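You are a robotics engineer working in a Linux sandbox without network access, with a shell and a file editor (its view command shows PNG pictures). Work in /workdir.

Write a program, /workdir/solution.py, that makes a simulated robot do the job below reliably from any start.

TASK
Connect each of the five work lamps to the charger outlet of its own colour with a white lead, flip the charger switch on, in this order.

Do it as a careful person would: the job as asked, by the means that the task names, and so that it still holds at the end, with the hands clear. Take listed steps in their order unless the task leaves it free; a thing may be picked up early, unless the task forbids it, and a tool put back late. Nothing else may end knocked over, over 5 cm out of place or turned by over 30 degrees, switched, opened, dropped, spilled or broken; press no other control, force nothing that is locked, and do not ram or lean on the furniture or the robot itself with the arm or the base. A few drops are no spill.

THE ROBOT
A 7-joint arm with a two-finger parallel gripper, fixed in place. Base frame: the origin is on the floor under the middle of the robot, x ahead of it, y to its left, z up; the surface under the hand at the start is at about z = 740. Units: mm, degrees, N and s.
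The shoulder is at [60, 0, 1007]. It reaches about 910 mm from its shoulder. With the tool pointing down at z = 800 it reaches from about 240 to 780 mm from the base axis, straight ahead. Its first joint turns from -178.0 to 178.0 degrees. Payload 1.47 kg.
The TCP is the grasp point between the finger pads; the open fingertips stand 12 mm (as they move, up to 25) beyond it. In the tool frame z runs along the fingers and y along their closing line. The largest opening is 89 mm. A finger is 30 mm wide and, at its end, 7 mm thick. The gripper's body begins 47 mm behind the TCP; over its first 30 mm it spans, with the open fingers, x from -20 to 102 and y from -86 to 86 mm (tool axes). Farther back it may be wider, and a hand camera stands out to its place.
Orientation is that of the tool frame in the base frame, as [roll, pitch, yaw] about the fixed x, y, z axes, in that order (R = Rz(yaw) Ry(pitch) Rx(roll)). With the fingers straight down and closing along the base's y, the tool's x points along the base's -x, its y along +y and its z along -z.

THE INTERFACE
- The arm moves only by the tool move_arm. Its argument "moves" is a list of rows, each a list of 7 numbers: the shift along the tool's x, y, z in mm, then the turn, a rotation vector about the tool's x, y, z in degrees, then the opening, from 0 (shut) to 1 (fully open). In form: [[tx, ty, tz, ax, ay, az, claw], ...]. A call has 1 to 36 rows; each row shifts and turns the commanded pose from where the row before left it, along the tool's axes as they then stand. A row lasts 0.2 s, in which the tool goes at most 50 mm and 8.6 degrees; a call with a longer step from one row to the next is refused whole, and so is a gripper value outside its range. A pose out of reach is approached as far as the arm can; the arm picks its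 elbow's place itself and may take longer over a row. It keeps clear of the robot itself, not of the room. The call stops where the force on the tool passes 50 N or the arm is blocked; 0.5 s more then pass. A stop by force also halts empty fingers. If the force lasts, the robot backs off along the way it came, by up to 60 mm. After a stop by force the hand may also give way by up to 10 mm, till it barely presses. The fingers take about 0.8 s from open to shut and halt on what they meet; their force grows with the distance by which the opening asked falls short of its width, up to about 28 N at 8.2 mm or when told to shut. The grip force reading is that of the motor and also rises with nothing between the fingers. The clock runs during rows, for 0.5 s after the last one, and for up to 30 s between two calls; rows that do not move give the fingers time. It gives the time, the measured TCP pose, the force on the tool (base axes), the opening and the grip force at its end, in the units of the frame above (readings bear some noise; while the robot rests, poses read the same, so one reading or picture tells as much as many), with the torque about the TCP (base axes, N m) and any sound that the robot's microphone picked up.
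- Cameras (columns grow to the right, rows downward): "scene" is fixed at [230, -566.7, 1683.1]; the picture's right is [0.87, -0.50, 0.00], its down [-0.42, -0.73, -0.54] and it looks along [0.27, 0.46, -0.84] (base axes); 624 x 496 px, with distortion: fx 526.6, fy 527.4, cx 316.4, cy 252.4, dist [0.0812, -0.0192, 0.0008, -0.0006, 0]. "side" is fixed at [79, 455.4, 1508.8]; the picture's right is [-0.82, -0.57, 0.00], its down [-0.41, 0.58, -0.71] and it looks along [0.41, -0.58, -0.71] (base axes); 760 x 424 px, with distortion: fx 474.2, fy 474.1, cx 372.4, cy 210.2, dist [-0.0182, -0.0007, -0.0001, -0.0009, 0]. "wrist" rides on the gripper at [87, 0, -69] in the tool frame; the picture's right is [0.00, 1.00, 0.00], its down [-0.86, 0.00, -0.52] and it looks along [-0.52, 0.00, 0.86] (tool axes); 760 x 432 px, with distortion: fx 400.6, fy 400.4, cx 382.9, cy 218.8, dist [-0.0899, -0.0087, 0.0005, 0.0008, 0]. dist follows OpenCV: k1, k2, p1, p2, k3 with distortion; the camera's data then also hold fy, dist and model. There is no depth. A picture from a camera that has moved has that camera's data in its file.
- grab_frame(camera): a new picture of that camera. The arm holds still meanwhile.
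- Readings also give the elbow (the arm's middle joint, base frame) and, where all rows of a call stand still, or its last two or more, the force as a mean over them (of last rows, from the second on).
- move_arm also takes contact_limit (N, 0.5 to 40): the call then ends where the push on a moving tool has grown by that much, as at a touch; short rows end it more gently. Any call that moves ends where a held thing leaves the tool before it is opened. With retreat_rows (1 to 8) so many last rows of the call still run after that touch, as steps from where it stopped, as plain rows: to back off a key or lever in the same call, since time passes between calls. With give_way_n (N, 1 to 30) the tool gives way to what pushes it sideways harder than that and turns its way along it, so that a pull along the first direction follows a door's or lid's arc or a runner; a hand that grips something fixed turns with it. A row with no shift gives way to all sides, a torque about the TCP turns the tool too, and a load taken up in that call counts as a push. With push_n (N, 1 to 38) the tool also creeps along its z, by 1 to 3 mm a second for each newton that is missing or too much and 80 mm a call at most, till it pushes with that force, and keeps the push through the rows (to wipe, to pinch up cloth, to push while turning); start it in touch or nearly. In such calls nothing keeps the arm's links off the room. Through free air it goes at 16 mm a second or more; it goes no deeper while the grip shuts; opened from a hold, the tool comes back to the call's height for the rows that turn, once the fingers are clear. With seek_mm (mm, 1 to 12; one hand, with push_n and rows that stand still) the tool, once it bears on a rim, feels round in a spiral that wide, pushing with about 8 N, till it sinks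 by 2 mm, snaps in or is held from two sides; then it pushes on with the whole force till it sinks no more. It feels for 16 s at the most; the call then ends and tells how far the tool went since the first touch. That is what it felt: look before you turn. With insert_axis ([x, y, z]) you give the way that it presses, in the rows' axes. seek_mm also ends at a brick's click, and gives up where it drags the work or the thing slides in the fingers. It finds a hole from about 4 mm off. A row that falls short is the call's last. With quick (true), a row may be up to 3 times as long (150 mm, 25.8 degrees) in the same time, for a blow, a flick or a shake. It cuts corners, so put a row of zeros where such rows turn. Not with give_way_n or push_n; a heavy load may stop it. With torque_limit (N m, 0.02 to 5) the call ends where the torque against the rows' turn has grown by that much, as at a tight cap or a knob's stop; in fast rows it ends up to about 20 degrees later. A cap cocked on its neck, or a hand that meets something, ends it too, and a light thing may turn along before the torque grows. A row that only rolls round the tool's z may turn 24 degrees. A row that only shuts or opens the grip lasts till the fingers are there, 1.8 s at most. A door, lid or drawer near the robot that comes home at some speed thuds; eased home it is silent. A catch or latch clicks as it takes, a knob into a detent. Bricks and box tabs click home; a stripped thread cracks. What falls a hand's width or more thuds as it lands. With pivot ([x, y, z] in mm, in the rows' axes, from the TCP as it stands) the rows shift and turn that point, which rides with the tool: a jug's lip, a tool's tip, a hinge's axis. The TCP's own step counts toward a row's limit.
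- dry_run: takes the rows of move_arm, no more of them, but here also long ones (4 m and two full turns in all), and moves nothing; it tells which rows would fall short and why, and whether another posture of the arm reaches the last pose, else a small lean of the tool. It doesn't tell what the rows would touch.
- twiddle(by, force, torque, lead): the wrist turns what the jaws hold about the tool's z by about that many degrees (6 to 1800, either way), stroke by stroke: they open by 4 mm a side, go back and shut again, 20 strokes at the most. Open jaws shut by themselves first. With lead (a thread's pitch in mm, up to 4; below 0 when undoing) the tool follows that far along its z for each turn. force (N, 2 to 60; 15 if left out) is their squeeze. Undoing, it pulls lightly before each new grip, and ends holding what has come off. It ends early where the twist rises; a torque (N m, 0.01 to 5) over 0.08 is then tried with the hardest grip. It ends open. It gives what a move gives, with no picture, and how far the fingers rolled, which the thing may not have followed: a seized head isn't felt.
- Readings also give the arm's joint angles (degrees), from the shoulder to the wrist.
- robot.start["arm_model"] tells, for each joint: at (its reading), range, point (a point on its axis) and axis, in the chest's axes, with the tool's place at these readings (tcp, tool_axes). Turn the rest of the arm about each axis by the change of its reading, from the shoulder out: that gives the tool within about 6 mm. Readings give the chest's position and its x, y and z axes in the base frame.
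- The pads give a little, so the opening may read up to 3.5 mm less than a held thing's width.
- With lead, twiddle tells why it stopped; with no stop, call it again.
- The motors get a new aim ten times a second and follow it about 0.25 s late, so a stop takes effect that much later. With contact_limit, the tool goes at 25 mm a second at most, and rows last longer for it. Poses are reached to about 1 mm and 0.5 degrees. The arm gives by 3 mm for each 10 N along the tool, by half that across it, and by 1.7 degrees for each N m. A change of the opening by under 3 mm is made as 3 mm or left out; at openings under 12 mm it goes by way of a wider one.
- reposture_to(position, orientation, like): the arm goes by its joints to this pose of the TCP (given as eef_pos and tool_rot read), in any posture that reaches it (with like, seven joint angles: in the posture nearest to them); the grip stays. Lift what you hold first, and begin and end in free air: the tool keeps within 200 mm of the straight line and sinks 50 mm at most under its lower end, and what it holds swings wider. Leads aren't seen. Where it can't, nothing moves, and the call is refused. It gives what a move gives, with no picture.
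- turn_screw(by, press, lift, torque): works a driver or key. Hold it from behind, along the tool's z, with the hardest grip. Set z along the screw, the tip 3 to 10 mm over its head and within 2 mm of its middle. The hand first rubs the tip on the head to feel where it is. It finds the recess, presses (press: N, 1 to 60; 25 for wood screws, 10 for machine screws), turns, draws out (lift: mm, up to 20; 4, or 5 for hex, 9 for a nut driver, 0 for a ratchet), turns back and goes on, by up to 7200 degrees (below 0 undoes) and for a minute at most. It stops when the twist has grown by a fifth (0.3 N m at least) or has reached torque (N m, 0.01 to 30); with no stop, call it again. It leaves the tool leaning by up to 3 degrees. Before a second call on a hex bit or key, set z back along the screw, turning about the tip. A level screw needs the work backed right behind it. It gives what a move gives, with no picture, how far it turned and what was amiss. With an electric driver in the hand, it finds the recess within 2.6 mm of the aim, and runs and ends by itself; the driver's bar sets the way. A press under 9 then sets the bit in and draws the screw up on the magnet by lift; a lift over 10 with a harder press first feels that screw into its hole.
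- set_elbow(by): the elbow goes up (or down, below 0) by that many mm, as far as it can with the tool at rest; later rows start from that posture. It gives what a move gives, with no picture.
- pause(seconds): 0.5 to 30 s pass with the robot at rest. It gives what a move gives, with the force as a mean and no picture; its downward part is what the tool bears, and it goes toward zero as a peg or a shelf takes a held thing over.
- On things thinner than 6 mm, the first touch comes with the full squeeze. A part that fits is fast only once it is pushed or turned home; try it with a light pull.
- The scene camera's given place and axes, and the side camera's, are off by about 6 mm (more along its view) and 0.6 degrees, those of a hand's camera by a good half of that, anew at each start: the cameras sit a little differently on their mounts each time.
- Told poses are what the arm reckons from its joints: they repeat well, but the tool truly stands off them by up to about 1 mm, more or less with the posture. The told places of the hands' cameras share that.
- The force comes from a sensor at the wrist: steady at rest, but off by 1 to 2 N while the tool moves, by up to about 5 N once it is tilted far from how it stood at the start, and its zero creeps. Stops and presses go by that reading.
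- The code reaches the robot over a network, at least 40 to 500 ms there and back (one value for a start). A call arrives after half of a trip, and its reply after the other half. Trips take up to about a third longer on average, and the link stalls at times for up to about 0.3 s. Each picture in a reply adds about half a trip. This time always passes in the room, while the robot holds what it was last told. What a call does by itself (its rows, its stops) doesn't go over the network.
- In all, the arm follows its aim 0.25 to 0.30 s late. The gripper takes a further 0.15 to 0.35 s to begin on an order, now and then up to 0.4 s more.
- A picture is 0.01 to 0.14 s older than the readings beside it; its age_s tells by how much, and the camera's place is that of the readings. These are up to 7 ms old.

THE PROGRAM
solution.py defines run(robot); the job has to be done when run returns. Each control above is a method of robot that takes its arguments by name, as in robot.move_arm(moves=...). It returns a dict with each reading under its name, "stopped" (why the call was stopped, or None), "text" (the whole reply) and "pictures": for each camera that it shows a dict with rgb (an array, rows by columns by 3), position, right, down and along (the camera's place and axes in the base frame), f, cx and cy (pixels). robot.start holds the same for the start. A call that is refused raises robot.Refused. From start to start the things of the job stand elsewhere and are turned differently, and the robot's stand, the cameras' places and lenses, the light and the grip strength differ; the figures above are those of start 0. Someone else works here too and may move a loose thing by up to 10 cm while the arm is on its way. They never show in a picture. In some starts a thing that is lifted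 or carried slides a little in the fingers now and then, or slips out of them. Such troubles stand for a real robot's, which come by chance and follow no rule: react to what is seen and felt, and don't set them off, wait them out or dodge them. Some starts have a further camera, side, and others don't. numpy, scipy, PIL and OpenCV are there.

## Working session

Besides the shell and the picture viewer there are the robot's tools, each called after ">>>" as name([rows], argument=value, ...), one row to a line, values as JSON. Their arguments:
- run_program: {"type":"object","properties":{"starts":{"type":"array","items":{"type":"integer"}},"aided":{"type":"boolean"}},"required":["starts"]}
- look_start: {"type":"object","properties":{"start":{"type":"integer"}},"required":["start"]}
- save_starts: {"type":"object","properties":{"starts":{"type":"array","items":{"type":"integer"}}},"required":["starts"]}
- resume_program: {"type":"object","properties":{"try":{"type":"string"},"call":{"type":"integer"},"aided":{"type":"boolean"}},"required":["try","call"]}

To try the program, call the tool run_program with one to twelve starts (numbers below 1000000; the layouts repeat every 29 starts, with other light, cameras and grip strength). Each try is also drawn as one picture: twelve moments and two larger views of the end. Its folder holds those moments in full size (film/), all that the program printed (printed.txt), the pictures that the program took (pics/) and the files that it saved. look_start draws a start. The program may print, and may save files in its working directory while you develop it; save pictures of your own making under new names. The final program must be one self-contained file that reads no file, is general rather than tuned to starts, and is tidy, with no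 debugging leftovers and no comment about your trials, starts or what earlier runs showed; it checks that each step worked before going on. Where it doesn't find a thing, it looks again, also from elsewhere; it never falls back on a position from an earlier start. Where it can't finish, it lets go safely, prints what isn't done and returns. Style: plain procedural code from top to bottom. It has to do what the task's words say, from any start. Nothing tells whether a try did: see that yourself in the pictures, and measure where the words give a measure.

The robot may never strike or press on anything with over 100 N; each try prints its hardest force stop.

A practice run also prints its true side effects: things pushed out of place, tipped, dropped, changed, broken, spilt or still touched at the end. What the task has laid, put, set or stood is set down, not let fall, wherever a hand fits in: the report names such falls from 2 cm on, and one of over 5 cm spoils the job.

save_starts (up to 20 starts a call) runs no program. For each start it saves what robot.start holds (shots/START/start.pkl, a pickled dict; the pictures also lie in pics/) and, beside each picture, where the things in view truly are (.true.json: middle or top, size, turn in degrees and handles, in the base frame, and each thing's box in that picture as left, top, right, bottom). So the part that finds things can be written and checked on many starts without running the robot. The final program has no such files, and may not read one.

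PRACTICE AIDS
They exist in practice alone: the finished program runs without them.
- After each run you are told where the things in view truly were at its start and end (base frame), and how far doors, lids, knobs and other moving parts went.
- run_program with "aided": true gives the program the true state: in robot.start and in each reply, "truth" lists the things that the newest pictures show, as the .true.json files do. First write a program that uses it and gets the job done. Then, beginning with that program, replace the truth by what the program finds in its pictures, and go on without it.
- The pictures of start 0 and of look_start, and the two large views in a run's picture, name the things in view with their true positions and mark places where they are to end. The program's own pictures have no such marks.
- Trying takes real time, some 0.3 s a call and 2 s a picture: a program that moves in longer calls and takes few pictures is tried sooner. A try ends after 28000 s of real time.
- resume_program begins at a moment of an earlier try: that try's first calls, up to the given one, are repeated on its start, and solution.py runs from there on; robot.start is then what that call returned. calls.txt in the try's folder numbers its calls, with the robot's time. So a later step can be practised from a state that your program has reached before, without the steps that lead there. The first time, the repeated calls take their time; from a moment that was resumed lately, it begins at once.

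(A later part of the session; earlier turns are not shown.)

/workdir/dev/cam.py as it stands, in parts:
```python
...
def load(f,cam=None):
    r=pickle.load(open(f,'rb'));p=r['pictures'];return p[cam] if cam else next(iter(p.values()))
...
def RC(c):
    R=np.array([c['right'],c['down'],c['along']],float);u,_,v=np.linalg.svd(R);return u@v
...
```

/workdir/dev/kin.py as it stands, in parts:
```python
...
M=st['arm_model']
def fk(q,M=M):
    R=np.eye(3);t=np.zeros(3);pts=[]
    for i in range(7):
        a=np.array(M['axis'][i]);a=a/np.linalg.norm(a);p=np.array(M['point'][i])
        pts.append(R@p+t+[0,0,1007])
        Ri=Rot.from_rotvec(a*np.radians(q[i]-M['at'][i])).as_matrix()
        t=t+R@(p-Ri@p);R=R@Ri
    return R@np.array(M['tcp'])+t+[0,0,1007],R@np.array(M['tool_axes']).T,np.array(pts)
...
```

```bash
cd /workdir; ls; ls dev runs; cat dev/base.py; cat dev/cam.py; cat dev/kin.py; cat dev/sheet.py
```

```text
dev
pics
runs
shots
solution.py
start0
view
dev:
base.py
cam.py
e1.py
e2.py
e3.py
e4.py
e5.py
e6.py
e7.py
kin.py
m1.py
m2.py
sheet.py
t1.py
t2.py

runs:
003_start0
004_start0
005_start0
006_start0
007_start19
008_start19
009_start0
009_start1
009_start13
009_start18
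009_start19
009_start23
009_start25
009_start26
009_start3
009_start4
009_start5
009_start6
import pickle
import numpy as np
import cv2
from scipy.spatial.transform import Rotation as Rot
np.set_printoptions(precision=1,suppress=True,linewidth=170)
S={}
def pose(r=None):
    r=r or S['last']
    return np.array(r['eef_pos'],float),Rot.from_euler('xyz',r['tool_rot'],degrees=True).as_matrix()
def ori(yaw,tilt=0):
    """tool x towards azimuth yaw; tilt>0 swings the fingers towards +tool x"""
    return Rot.from_euler('z',yaw,degrees=True).as_matrix()@np.diag([1.,-1,-1])@Rot.from_euler('y',tilt,degrees=True).as_matrix()
def rows_to(p0,R0,p1,R1,claw,step=45,turn=8):
    rv=Rot.from_matrix(R0.T@R1).as_rotvec()
    n=max(1,int(np.ceil(max(np.linalg.norm(p1-p0)/step,np.degrees(np.linalg.norm(rv))/turn))))
    rows=[];R=R0
    for i in range(n):
        rows.append([*(R.T@((p1-p0)/n)),*np.degrees(rv/n),claw]);R=R@Rot.from_rotvec(rv/n).as_matrix()
    return [[float(v) for v in r] for r in rows]
def show(tag,r):
    print(tag,'t',r['t'],r['eef_pos'],r['tool_rot'],'F',r['force'],'T',r['ft_torque'],'w',r['width'],r['gripper_force'],'q',np.round(r['joint angles']).astype(int).tolist(),r['stopped'])
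    extra=[l for l in r['text'].split('\n') if l.split(':')[0] not in ('t','eef_pos','tool_rot','force','ft_torque','width','gripper_force','joint angles','elbow','chest position','chest axes')]
    extra=[l for l in extra if not l.startswith('joints allow') and l!=r['stopped']]
    if extra: print('   ',extra)
def mv(rows,tag='mv',**k):
    for i in range(0,len(rows),36):
        r=S['robot'].move_arm(moves=rows[i:i+36],**k);S['last']=r;show(tag,r)
    return r
def goto(p,R=None,claw=None,step=45,turn=8,**k):
    p0,R0=pose()
    if claw is not None:S['claw']=claw
    return mv(rows_to(p0,R0,np.array(p,float),R0 if R is None else R,S['claw'],step,turn),'goto %s'%np.array(p,float),**k)
def grip(c,n=1):
    S['claw']=c
    return mv([[0,0,0,0,0,0,c]]*n,'grip')
def snap(name,cam='wrist'):
    r=S['robot'].grab_frame(camera=cam)
    pickle.dump(r,open(name+'.pkl','wb'))
    cv2.imwrite(name+'.png',r['pictures'][cam]['rgb'][:,:,::-1])
    return r
def init(robot):
    S['robot']=robot;S['last']=robot.start;S['claw']=robot.start['width']/89
    S['claw']=min(1,S['claw'])
import numpy as np, cv2, pickle
np.set_printoptions(precision=1,suppress=True,linewidth=170)
def load(f,cam=None):
    r=pickle.load(open(f,'rb'));p=r['pictures'];return p[cam] if cam else next(iter(p.values()))
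def KD(c): return np.array([[c['f'],0,c['cx']],[0,c['fy'],c['cy']],[0,0,1.]]),np.array(c['dist'],float)
def RC(c):
    R=np.array([c['right'],c['down'],c['along']],float);u,_,v=np.linalg.svd(R);return u@v
def proj(c,P):
    P=np.asarray(P,float);q=(P.reshape(-1,3)-c['position'])@RC(c).T
    K,D=KD(c);return cv2.projectPoints(q,np.zeros(3),np.zeros(3),K,D)[0].reshape(P.shape[:-1]+(2,))
def ray(c,uv):
    K,D=KD(c);n=cv2.undistortPointsIter(np.asarray(uv,float).reshape(-1,1,2),K,D,None,None,(3,30,1e-9)).reshape(-1,2)
    d=np.c_[n,np.ones(len(n))]@RC(c);return (d/np.linalg.norm(d,axis=1)[:,None]).reshape(np.shape(uv)[:-1]+(3,))
def onz(c,uv,z):
    d=ray(c,uv);return c['position']+d*((z-c['position'][2])/d[...,2])[...,None]
def onx(c,uv,x):
    d=ray(c,uv);return c['position']+d*((x-c['position'][0])/d[...,0])[...,None]
def tri(obs):
    A=np.zeros((3,3));b=np.zeros(3)
    for c,uv in obs:
        d=ray(c,uv);M=np.eye(3)-np.outer(d,d);A+=M;b+=M@c['position']
    P=np.linalg.solve(A,b);return P,[np.round(proj(c,P)-uv,1).tolist() for c,uv in obs]
def holes(c):
    g=c['rgb'].max(2).astype(np.float32)
    bg=cv2.morphologyEx(g,cv2.MORPH_CLOSE,cv2.getStructuringElement(cv2.MORPH_ELLIPSE,(25,25)))
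    m=(g<0.5*bg).astype(np.uint8);n,l,s,ce=cv2.connectedComponentsWithStats(m)
    return [(ce[i],s[i]) for i in range(1,n) if 15<s[i,4]<400 and s[i,4]>0.55*s[i,2]*s[i,3] and 0.7<s[i,2]/s[i,3]<3]
import numpy as np, pickle
from scipy.spatial.transform import Rotation as Rot
from scipy.optimize import least_squares
st=pickle.load(open('/workdir/shots/0/start.pkl','rb'))
M=st['arm_model']
def fk(q,M=M):
    R=np.eye(3);t=np.zeros(3);pts=[]
    for i in range(7):
        a=np.array(M['axis'][i]);a=a/np.linalg.norm(a);p=np.array(M['point'][i])
        pts.append(R@p+t+[0,0,1007])
        Ri=Rot.from_rotvec(a*np.radians(q[i]-M['at'][i])).as_matrix()
        t=t+R@(p-Ri@p);R=R@Ri
    return R@np.array(M['tcp'])+t+[0,0,1007],R@np.array(M['tool_axes']).T,np.array(pts)
if __name__=='__main__':
    np.set_printoptions(precision=1,suppress=True,linewidth=150)
    for s in range(0,29,2):
        s2=pickle.load(open(f'/workdir/shots/{s}/start.pkl','rb'))
        p,R,pts=fk(s2['joint angles'])
        print(s,s2['joint angles'],p-s2['eef_pos'],s2['elbow'])
    print(fk([0]*7))
    rng=np.array(M['range'])
    # j7 range attainable with camera to the rear
    for x in (670,720):
      for y in (-350,-200,-100,0,100,300):
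        T=np.array([x,y,775.]);Rt=np.diag([-1.,1,-1]);out=[]
        for j3 in (-60,-30,0,30,60):
            def f(v):
                q=[v[0],v[1],j3,*v[2:]];p,R,_=fk(q)
                return np.r_[p-T,Rot.from_matrix(R@Rt.T).as_rotvec()*300]
            r=least_squares(f,[np.degrees(np.arctan2(y,x-60))-j3*.6,40,100,0,60,-180])
            out.append((j3,np.round(r.x).astype(int).tolist(),round(r.cost)))
        print(x,y,out)
import sys,cv2,numpy as np,os
out=sys.argv[1];cols=int(sys.argv[2]);sc=float(sys.argv[3]);fs=sys.argv[4:]
ims=[]
for f in fs:
    im=cv2.imread(f)
    if im is None: print('missing',f);continue
    im=cv2.resize(im,None,fx=sc,fy=sc,interpolation=cv2.INTER_AREA if sc<1 else cv2.INTER_CUBIC)
    cv2.putText(im,os.path.basename(f)[:-4],(5,18),0,.6,(0,0,255),2);ims.append(im)
h=max(i.shape[0] for i in ims);w=max(i.shape[1] for i in ims)
ims=[cv2.copyMakeBorder(i,0,h-i.shape[0],0,w-i.shape[1],0) for i in ims]
while len(ims)%cols: ims.append(np.zeros((h,w,3),np.uint8))
cv2.imwrite(out,np.vstack([np.hstack(ims[r:r+cols]) for r in range(0,len(ims),cols)]))
```

```bash
cd /workdir; cat solution.py; cat dev/m2.py; cat dev/t1.py; ls runs/009_start0 runs/009_start0/pics | head -70
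```

```text
import pickle
import numpy as np
import cv2
from scipy.spatial.transform import Rotation as Rot
np.set_printoptions(precision=1,suppress=True,linewidth=170)
S={}
def pose(r=None):
    r=r or S['last']
    return np.array(r['eef_pos'],float),Rot.from_euler('xyz',r['tool_rot'],degrees=True).as_matrix()
def ori(yaw,tilt=0):
    """tool x towards azimuth yaw; tilt>0 swings the fingers towards +tool x"""
    return Rot.from_euler('z',yaw,degrees=True).as_matrix()@np.diag([1.,-1,-1])@Rot.from_euler('y',tilt,degrees=True).as_matrix()
def rows_to(p0,R0,p1,R1,claw,step=45,turn=8):
    rv=Rot.from_matrix(R0.T@R1).as_rotvec()
    n=max(1,int(np.ceil(max(np.linalg.norm(p1-p0)/step,np.degrees(np.linalg.norm(rv))/turn))))
    rows=[];R=R0
    for i in range(n):
        rows.append([*(R.T@((p1-p0)/n)),*np.degrees(rv/n),claw]);R=R@Rot.from_rotvec(rv/n).as_matrix()
    return [[float(v) for v in r] for r in rows]
def show(tag,r):
    print(tag,'t',r['t'],r['eef_pos'],r['tool_rot'],'F',r['force'],'T',r['ft_torque'],'w',r['width'],r['gripper_force'],'q',np.round(r['joint angles']).astype(int).tolist(),r['stopped'])
    extra=[l for l in r['text'].split('\n') if l.split(':')[0] not in ('t','eef_pos','tool_rot','force','ft_torque','width','gripper_force','joint angles','elbow','chest position','chest axes')]
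    extra=[l for l in extra if not l.startswith('joints allow') and l!=r['stopped']]
    if extra: print('   ',extra)
def mv(rows,tag='mv',**k):
    for i in range(0,len(rows),36):
        r=S['robot'].move_arm(moves=rows[i:i+36],**k);S['last']=r;show(tag,r)
    return r
def goto(p,R=None,claw=None,step=45,turn=8,**k):
    p0,R0=pose()
    if claw is not None:S['claw']=claw
    return mv(rows_to(p0,R0,np.array(p,float),R0 if R is None else R,S['claw'],step,turn),'goto %s'%np.array(p,float),**k)
def grip(c,n=1):
    S['claw']=c
    return mv([[0,0,0,0,0,0,c]]*n,'grip')
def snap(name,cam='wrist'):
    r=S['robot'].grab_frame(camera=cam)
    pickle.dump(r,open(name+'.pkl','wb'))
    cv2.imwrite(name+'.png',r['pictures'][cam]['rgb'][:,:,::-1])
    return r
def init(robot):
    S['robot']=robot;S['last']=robot.start;S['claw']=robot.start['width']/89
    S['claw']=min(1,S['claw'])
def top(x,y,h,yaw=0,tilt=31):
    R=ori(yaw,tilt);return np.array([x,y,740+h])-R@np.array([87,0,-69.]),R
def run(robot):
    init(robot)
    p,R=top(510,250,350)
    r=robot.reposture_to(position=[float(v) for v in p],orientation=[float(v) for v in Rot.from_matrix(R).as_euler('xyz',degrees=True)],like=[30,-10,0,120,0,30,30]);S['last']=r
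    S['claw']=1.
    S['log']=[]
    def sn(n):
        r=S['robot'].grab_frame(camera='wrist');r['state']={k:v for k,v in S['last'].items() if k not in('truth','pictures')};pickle.dump(r,open(n+'.pkl','wb'))
    for i,y in enumerate((250,50,-150,-350)):
        goto(*top(510,y,350));sn('v%d'%i)
    for i,y in enumerate((-320,-90,140)):
        goto(*top(710,y,370));sn('r%d'%i)
    goto(*top(560,50,200,80,10));sn('k0')
    goto(*top(420,-50,200,10,10),claw=0.3);grip(.3);sn('k1')
    goto(*top(540,-230,220,-100,10),claw=1.);sn('k2')
    goto(*top(520,-150,200,-160,0),claw=0.135);grip(.135);sn('k3')
def show(*a):pass
from cam import *
from scipy.optimize import minimize
from scipy import ndimage as ni
C={n:load(f'../runs/007_start19/{n}.pkl') for n in ['f1','f2','f3','f4','f5','f6','f7','f8','f9']}
def masks(c):
    h=cv2.cvtColor(cv2.GaussianBlur(c['rgb'],(0,0),.8),cv2.COLOR_RGB2HSV).astype(int);H,Sa,V=h[...,0],h[...,1],h[...,2]
    green=(H>70)&(H<95)&(Sa>70)
    return dict(red=((H<7)|(H>172))&(Sa>110),blue=(H>98)&(H<120)&(Sa>100),yellow=(H>18)&(H<34)&(Sa>110)),green|((Sa<25)&(V>170))
Ms={n:masks(c) for n,c in C.items()}
def boxes(x,y,w,d,h,u0,u1,wu,hu):
    return [np.array([[a,y+b,c] for a in (x,x+d) for b in (-w/2,w/2) for c in (740,740+h)]),np.array([[x+a,y+b,c] for a in (u0,u1) for b in (-wu/2,wu/2) for c in (740+h,740+hu)])]
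def edges(B): return np.vstack([np.linspace(B[i],B[i|k],5) for i in range(8) for k in (1,2,4) if not i&k])
use=dict(red=['f1','f3','f5','f6','f7'],blue=['f2','f3','f5','f6','f8','f9'],yellow=['f2','f3','f6','f7'])
W={}
for col in use:
    for n in use[col]:
        m=ni.binary_fill_holes(Ms[n][0][col]);W[col,n]=m.astype(np.float32)-(Ms[n][1]&~m)
def cost(p):
    s=0
    for k,col in enumerate(use):
        for n in use[col]:
            im=np.zeros((432,760),np.uint8)
            for B in boxes(p[2*k],p[2*k+1],*p[6:]):
                cv2.fillConvexPoly(im,cv2.convexHull((proj(C[n],edges(B))*16).astype(np.int32)),255,cv2.LINE_AA,4)
            s-=(im*W[col,n]).sum()/255+0.0-0.15*im.sum()/255
    return s
p=np.array([563,-7,797,73,674,232,64,90,62,62,88,62,134.])
for st in (4,2,1,.5,.25):
    imp=True;c0=cost(p)
    while imp:
        imp=False
        for i in range(len(p)):
            for sg in (1,-1):
                q=p.copy();q[i]+=sg*st;c=cost(q)
                if c<c0:p,c0,imp=q,c,True
print(p)
ims=[]
for n in ['f3','f5','f6','f7']:
    im=C[n]['rgb'][:,:,::-1].copy()
    for k in range(3):
      Bs=boxes(p[2*k],p[2*k+1],*p[6:]);x,y=p[2*k],p[2*k+1]
      Bs.append(np.array([[x+a,y+b,c] for a in (71,79) for b in (-28,28) for c in (875,897)]))
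      if k==0:Bs.append(np.array([[a,b,c] for a in (765,777) for b in (-380,275) for c in (740,800)]))
      for B in Bs:
        for i in range(8):
            for k in (1,2,4):
                if not i&k:
                    L=np.linspace(B[i],B[i|k],30);q=(L-C[n]['position'])@RC(C[n]).T;L=L[(q[:,2]>0)&(np.hypot(q[:,0],q[:,1])<1.3*q[:,2])]
                    if len(L)>1:cv2.polylines(im,[(proj(C[n],L)*8).astype(np.int32)],False,(255,0,255),1,cv2.LINE_AA,3)
    ims.append(im)
cv2.imwrite('../view/s.jpg',np.vstack([np.hstack(ims[:2]),np.hstack(ims[2:])]))
from cam import *
import sys
def white(c):
    rgb=cv2.GaussianBlur(c['rgb'].astype(np.float32),(0,0),0.6)
    r,g,b=rgb[...,0],rgb[...,1]+1,rgb[...,2]
    mat=(r<0.72*g)&(b<1.12*g)&(b>0.7*g)&(g>45)
    t=np.median((r/g)[mat])
    sm=lambda a:cv2.resize(cv2.GaussianBlur(cv2.resize(a,None,fx=.125,fy=.125,interpolation=cv2.INTER_AREA),(0,0),4),a.shape[::-1])
    m=mat.astype(np.float32)
    lv=(sm(g*m)+1e-3*np.median(g[mat]))/(sm(m)+1e-3)
    return (r-t*g)/((1-t)*1.35*lv),t,np.median(g[mat]),np.median((b/g)[mat])
ims=[]
for s in (0,1,3,4,5,6,13,18,19,23,25,26):
    c=load(f'../runs/009_start{s}/v2.pkl');w,t,g,bb=white(c)
    px=c['rgb'][100:300][w[100:300]>1]
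    print(s,'%.2f %.2f %.0f'%(t,bb,g),np.median(px,0),'%.2f'%np.percentile(w[100:300],99.5),'noise %.3f'%w[380:,300:450].std(),c['rgb'][400,180])
    if s in(1,5,18,26):
        ims.append(np.hstack([c['rgb'][20:220,380:700,::-1],cv2.cvtColor(np.uint8(np.clip(w[20:220,380:700],0,1)*255),8)]))
cv2.imwrite('../view/s.jpg',cv2.resize(np.hstack([np.vstack(ims[:2]),np.vstack(ims[2:])]),None,fx=1.4,fy=1.4,interpolation=cv2.INTER_CUBIC))
runs/009_start0:
calls.txt
film
film.png
k0.pkl
k1.pkl
k2.pkl
k3.pkl
pics
printed.txt
r0.pkl
r1.pkl
r2.pkl
solution.py
v0.pkl
v1.pkl
v2.pkl
v3.pkl

runs/009_start0/pics:
000_scene.json
000_scene.png
000_side.json
000_side.png
000_wrist.json
000_wrist.png
004_wrist.json
004_wrist.png
006_wrist.json
006_wrist.png
008_wrist.json
008_wrist.png
011_wrist.json
011_wrist.png
013_wrist.json
013_wrist.png
016_wrist.json
016_wrist.png
018_wrist.json
018_wrist.png
021_wrist.json
021_wrist.png
024_wrist.json
024_wrist.png
027_wrist.json
027_wrist.png
030_wrist.json
030_wrist.png
```

View /workdir/start0/pics/000_scene.png

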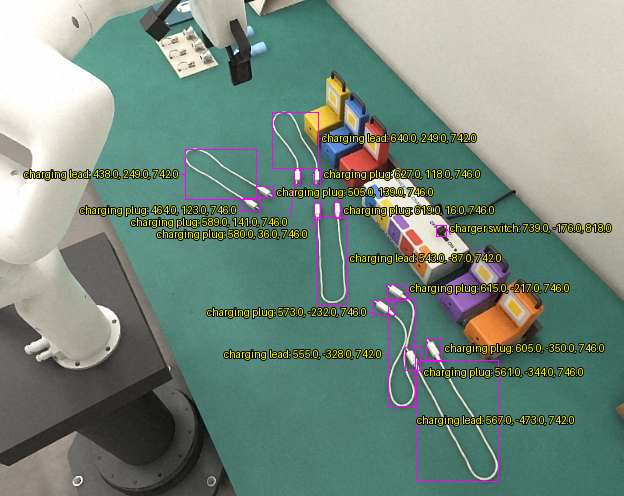

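```bash
cd /workdir; python3 dev/sheet.py view/s.jpg 3 0.7 runs/009_start19/pics/0{04,06,08,11,13,16,18,21,24,27,30}_wrist.png; cat runs/009_start19/calls.txt | cut -c1-150 | head -40
```

```text
missing runs/009_start19/pics/004_wrist.png
missing runs/009_start19/pics/024_wrist.png
missing runs/009_start19/pics/030_wrist.png
1 2.6 s reposture_to
2 3.8 s move_arm
3 4.1 s grab_frame
4 6.4 s move_arm
5 6.7 s grab_frame
6 9.6 s move_arm
7 10.0 s grab_frame
8 12.2 s move_arm
9 12.6 s grab_frame
10 14.7 s move_arm
11 15.0 s grab_frame
12 17.4 s move_arm
13 17.8 s grab_frame
14 20.9 s move_arm
15 21.3 s grab_frame
16 24.7 s move_arm
17 25.1 s grab_frame
18 28.8 s move_arm
19 29.9 s move_arm
20 30.3 s grab_frame
21 34.1 s move_arm
22 34.5 s grab_frame
23 37.2 s move_arm
24 38.3 s move_arm
25 38.7 s grab_frame[ WARN:0@0.014] global loadsave.cpp:275 findDecoder imread_('runs/009_start19/pics/004_wrist.png'): can't open/read file: check file path/integrity
[ WARN:0@0.136] global loadsave.cpp:275 findDecoder imread_('runs/009_start19/pics/024_wrist.png'): can't open/read file: check file path/integrity
[ WARN:0@0.152] global loadsave.cpp:275 findDecoder imread_('runs/009_start19/pics/030_wrist.png'): can't open/read file: check file path/integrity
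```

View /workdir/view/s.jpg

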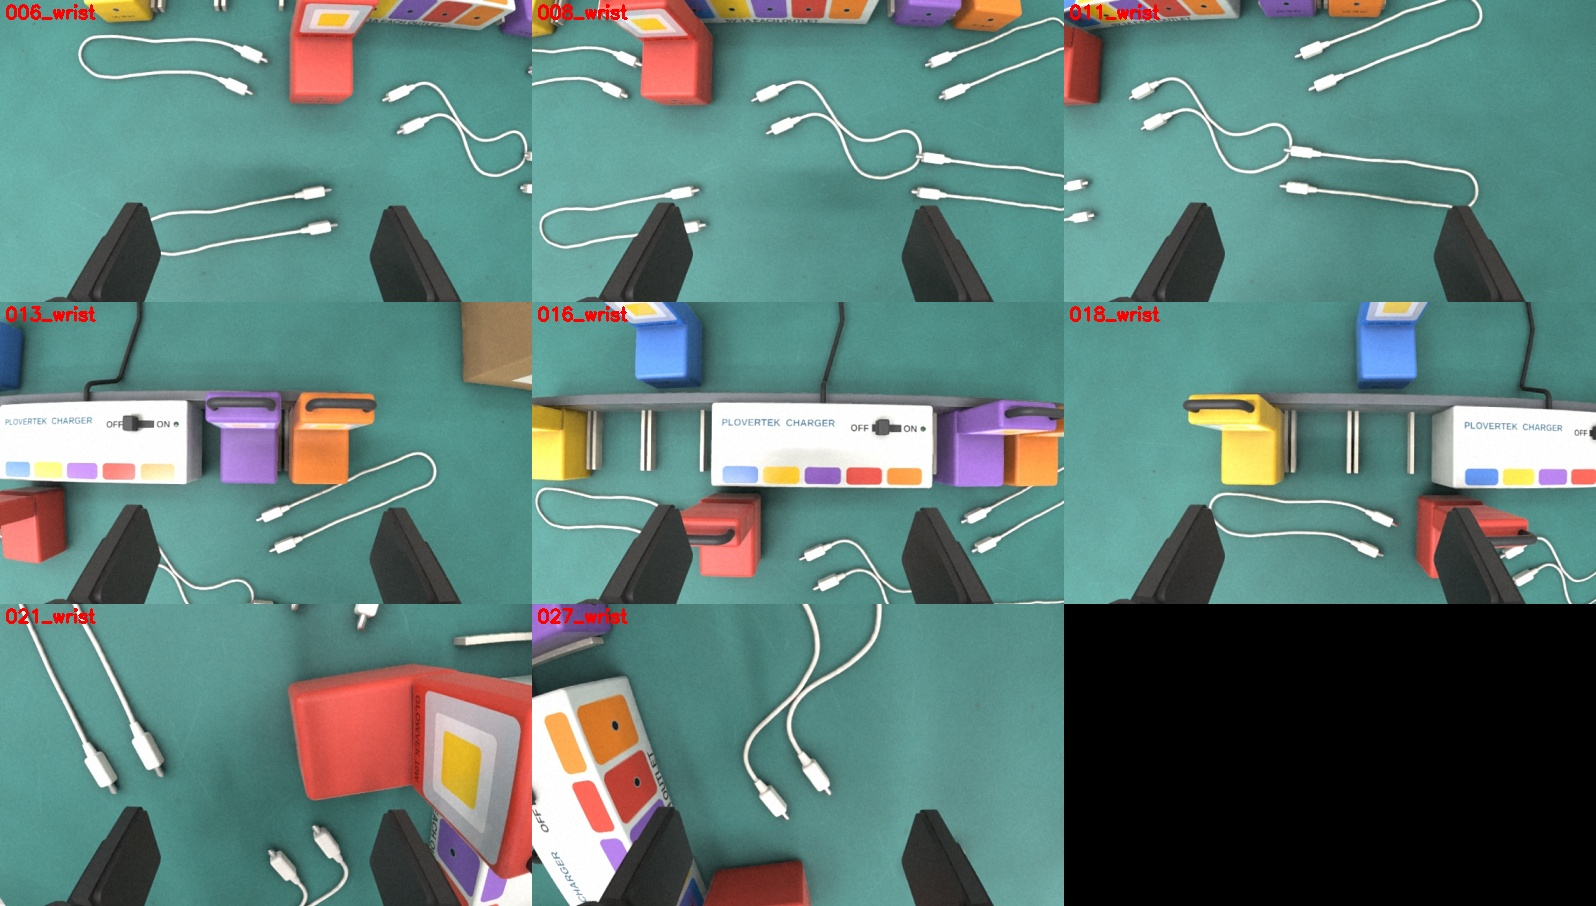

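```bash
cd /workdir/dev; python3 -c "
from kin import *
np.set_printoptions(precision=2,suppress=True,linewidth=150)
for k in M: print(k,np.array(M[k]).tolist() if not isinstance(M[k],str) else M[k])
print(fk([0]*7))
for s in range(0,29,3):
    s2=pickle.load(open(f'/workdir/shots/{s}/start.pkl','rb'));print(s,s2['joint angles'],s2['eef_pos'],s2['chest position'])
print(s2['text'])
"; tail -5 ../runs/004_start0/printed.txt | cut -c1-250
```

```text
at [89.54, -26.52, -56.17, 98.23, -21.93, 96.8, -146.37]
range [[-175.0, 175.0], [-116.0, 118.0], [-175.0, 175.0], [-3.0, 181.0], [-175.0, 175.0], [-95.0, 178.0], [-175.0, 175.0]]
point [[60.0, 0.0, 0.0], [60.0, 0.0, 0.0], [58.9, -130.8, 262.2], [102.8, -105.0, 275.2], [394.8, 54.7, 387.0], [394.8, 54.7, 387.0], [458.1, 96.8, 290.0]]
axis [[0.0, 0.0, 1.0], [-1.0, 0.0081, 0.0], [-0.0036, -0.4465, 0.8948], [-0.5508, 0.7477, 0.3709], [0.8266, 0.5503, 0.118], [-0.5542, 0.8324, 0.0], [-0.0004, -0.0002, -1.0]]
slides [False, False, False, False, False, False, False]
tcp [458.0, 96.7, 140.2]
tool_axes [[-1.0, -0.0004, 0.0004], [-0.0004, 1.0, -0.0002], [-0.0004, -0.0002, -1.0]]
(array([ -41.02,    0.02, 1889.17]), array([[-1.,  0., -0.],
       [-0., -1., -0.],
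       [-0., -0.,  1.]]), array([[  60.  ,    0.  , 1007.  ],
       [  60.  ,    0.  , 1007.  ],
       [  60.03,    0.04, 1300.02],
       [ 112.59,   -0.02, 1299.97],
       [  35.09,    0.  , 1642.41],
       [  35.09,    0.  , 1642.41],
       [ -40.97,   -0.04, 1739.37]]))
0 [89.5, -26.5, -56.2, 98.2, -21.9, 96.8, -146.4] [457.9, 96.9, 1147.2] [-0.1, -0.2, 1007.2]
3 [76.1, -56.0, -44.2, 125.4, -35.9, 99.2, -139.1] [376.8, 6.4, 1072.3] [0.1, 0.1, 1007.1]
6 [-23.1, -4.3, -15.1, 89.8, -1.1, 94.3, 141.8] [403.8, -279.5, 1159.5] [-0.1, 0.0, 1007.1]
9 [-93.2, -47.1, 45.1, 118.5, 31.5, 97.4, 125.6] [378.0, -120.3, 1096.6] [-0.1, 0.1, 1007.0]
12 [36.2, -2.1, 0.4, 96.0, 0.0, 86.2, -143.4] [432.7, 277.3, 1109.3] [-0.0, -0.0, 1007.1]
15 [75.5, -43.3, -41.4, 121.9, -27.2, 93.0, -138.7] [385.1, 71.3, 1087.1] [0.0, -0.1, 1007.1]
18 [-65.5, -17.4, -0.3, 104.2, -0.1, 93.3, 114.3] [213.5, -343.0, 1152.5] [0.0, -0.0, 1007.0]
21 [-35.1, -12.6, -2.0, 111.7, -0.4, 80.9, 143.2] [389.2, -250.5, 1079.2] [-0.0, -0.0, 1007.1]
24 [81.1, -60.6, -46.9, 121.3, -41.1, 104.6, -139.0] [391.2, -21.4, 1078.7] [0.1, 0.1, 1007.0]
27 [34.6, -4.8, 1.1, 99.4, 0.1, 85.4, -144.3] [426.5, 264.4, 1106.3] [0.1, -0.1, 1007.1]
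t: 0.0
eef_pos: [426.5, 264.4, 1106.3]
tool_rot: [-180.0, 0.0, -179.9]
force: [0.0, 0.0, 0.0]
ft_torque: [0.0, 0.0, 0.0]
width: 88.7
gripper_force: 0.1
joint angles: [34.6, -4.8, 1.1, 99.4, 0.1, 85.4, -144.3]
elbow: [82.1, 16.9, 1303.0]
chest position: [0.1, -0.1, 1007.1]
chest axes: [[1.0, 0.0004, 0.0], [-0.0004, 1.0, 0.0], [0.0, 0.0, 1.0]]
goto [591.8 146.3 830. ] t 11.0 [591.5, 145.4, 829.6] [-180.0, -0.1, 62.1] F [0.4, 0.0, -0.3] T [0.01, 0.07, 0.0] w 11.8 27.7 q [154, -34, -133, 106, -31, 53, -26] None
goto [600.  151.5 830. ] t 15.1 [601.1, 152.0, 829.9] [179.9, 0.2, 180.0] F [-0.3, -0.1, 0.0] T [0.03, -0.06, -0.01] w 11.8 28.1 q [143, -49, -114, 102, -50, 64, -133] None
goto [620.  151.5 795.5] t 15.9 [619.8, 151.9, 795.7] [179.9, 0.2, 179.9] F [-1.0, 0.1, 0.7] T [0.0, -0.15, 0.0] w 11.8 27.9 q [148, -54, -119, 98, -53, 62, -134] None
goto [640.  151.5 795.5] t 17.2 [639.5, 150.5, 794.5] [-180.0, 0.1, 179.9] F [-0.2, 0.3, 0.1] T [-0.03, -0.05, -0.01] w 11.8 28.3 q [150, -56, -120, 92, -53, 64, -136] None
[{'name': 'charging lead', 'centre': [438.0, 249.0, 742.0], 'corners': [[394.0, 329.0, 742.0], [456.0, 142.0, 746.0], [497.0, 158.0, 746.0], [420.0, 339.0, 742.0]], 'top_z': 746.0}, {'name': 'charging plug', 'centre': [464.0, 123.0, 746.0], 'size': [
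```

```bash
cd /workdir/dev; python3 -c "
from cam import *
from scipy.spatial.transform import Rotation as Rot
np.set_printoptions(precision=3,suppress=True,linewidth=150)
A=[];
for s in list(range(29))+[35,64]:
    r=pickle.load(open(f'/workdir/shots/{s}/start.pkl','rb'));c=r['pictures']['wrist']
    R=Rot.from_euler('xyz',r['tool_rot'],degrees=True).as_matrix()
    A.append(np.r_[R.T@(np.array(c['position'])-r['eef_pos']),(RC(c)@R).ravel()])
A=np.array(A);print(A.mean(0),A.std(0))
print({k:v for k,v in c.items() if k!='rgb'})
A=[]
for n in 'v0 v1 v2 v3 r0 r1 r2 k0 k1 k2 k3'.split():
    d=pickle.load(open(f'../runs/009_start1/{n}.pkl','rb'));r=d['state'];c=d['pictures']['wrist']
    R=Rot.from_euler('xyz',r['tool_rot'],degrees=True).as_matrix()
    print(n,R.T@(np.array(c['position'])-r['eef_pos']),(RC(c)@R)[2],r['width'])
print(d['truth'][:3])
im=[load(f'../runs/009_start{s}/{n}.pkl')['rgb'] for s,n in ((1,'v2'),(1,'k3'))]
cv2.imwrite('../view/s.jpg',cv2.resize(np.hstack([im[0][260:,100:280],im[1][260:,290:480]])[:,:,::-1],None,fx=3.5,fy=3.5,interpolation=cv2.INTER_CUBIC))
"
```

```text
[ 86.733   0.049 -69.794  -0.      1.      0.     -0.856   0.     -0.517  -0.517  -0.      0.856] [0.752 0.679 0.171 0.001 0.    0.001 0.001 0.001 0.001 0.001 0.001 0.001]
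{'position': array([ 226.8, -398. , 1143.3]), 'right': array([-0.001,  1.   , -0.   ]), 'down': array([0.856, 0.001, 0.517]), 'along': array([ 0.517,  0.   , -0.856]), 'f': 400.6, 'cx': 382.9, 'cy': 218.8, 'fy': 400.4, 'dist': array([-0.09 , -0.009,  0.001,  0.001,  0.   ]), 'model': 'radial', 'age_s': 0.052}
v0 [ 86.37   -0.392 -70.253] [-0.517 -0.002  0.856] 88.8
v1 [ 86.321  -0.523 -70.199] [-0.518 -0.001  0.856] 88.8
v2 [ 86.275  -0.389 -70.192] [-0.518 -0.001  0.856] 88.8
v3 [ 86.533  -1.089 -70.04 ] [-0.518 -0.001  0.856] 88.8
r0 [ 86.087  -0.543 -70.112] [-0.518 -0.001  0.855] 88.8
r1 [ 86.634  -0.812 -70.204] [-0.518 -0.002  0.855] 88.8
r2 [ 86.392  -0.422 -69.928] [-0.518 -0.002  0.855] 88.8
k0 [ 87.364  -0.831 -69.762] [-0.517 -0.002  0.856] 88.8
k1 [ 85.886  -0.872 -69.88 ] [-0.517 -0.001  0.856] 26.4
k2 [ 86.232   0.896 -69.316] [-0.518  0.001  0.855] 88.8
k3 [ 87.135   0.671 -69.701] [-0.517  0.001  0.856] 11.5
[{'name': 'charging lead', 'centre': [443.0, 188.0, 742.0], 'corners': [[431.0, 279.0, 742.0], [423.0, 82.0, 746.0], [467.0, 82.0, 746.0], [458.0, 279.0, 742.0]], 'top_z': 746.0}, {'name': 'charging plug', 'centre': [423.0, 61.0, 746.0], 'size': [12.0, 12.0, 46.0], 'yaw': -104.0, 'tilt': 90, 'foot_top_z': [740.0, 752.0]}, {'name': 'charging plug', 'centre': [467.0, 62.0, 746.0], 'size': [12.0, 12.0, 46.0], 'yaw': -76.0, 'tilt': 90, 'foot_top_z': [740.0, 752.0]}]
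```

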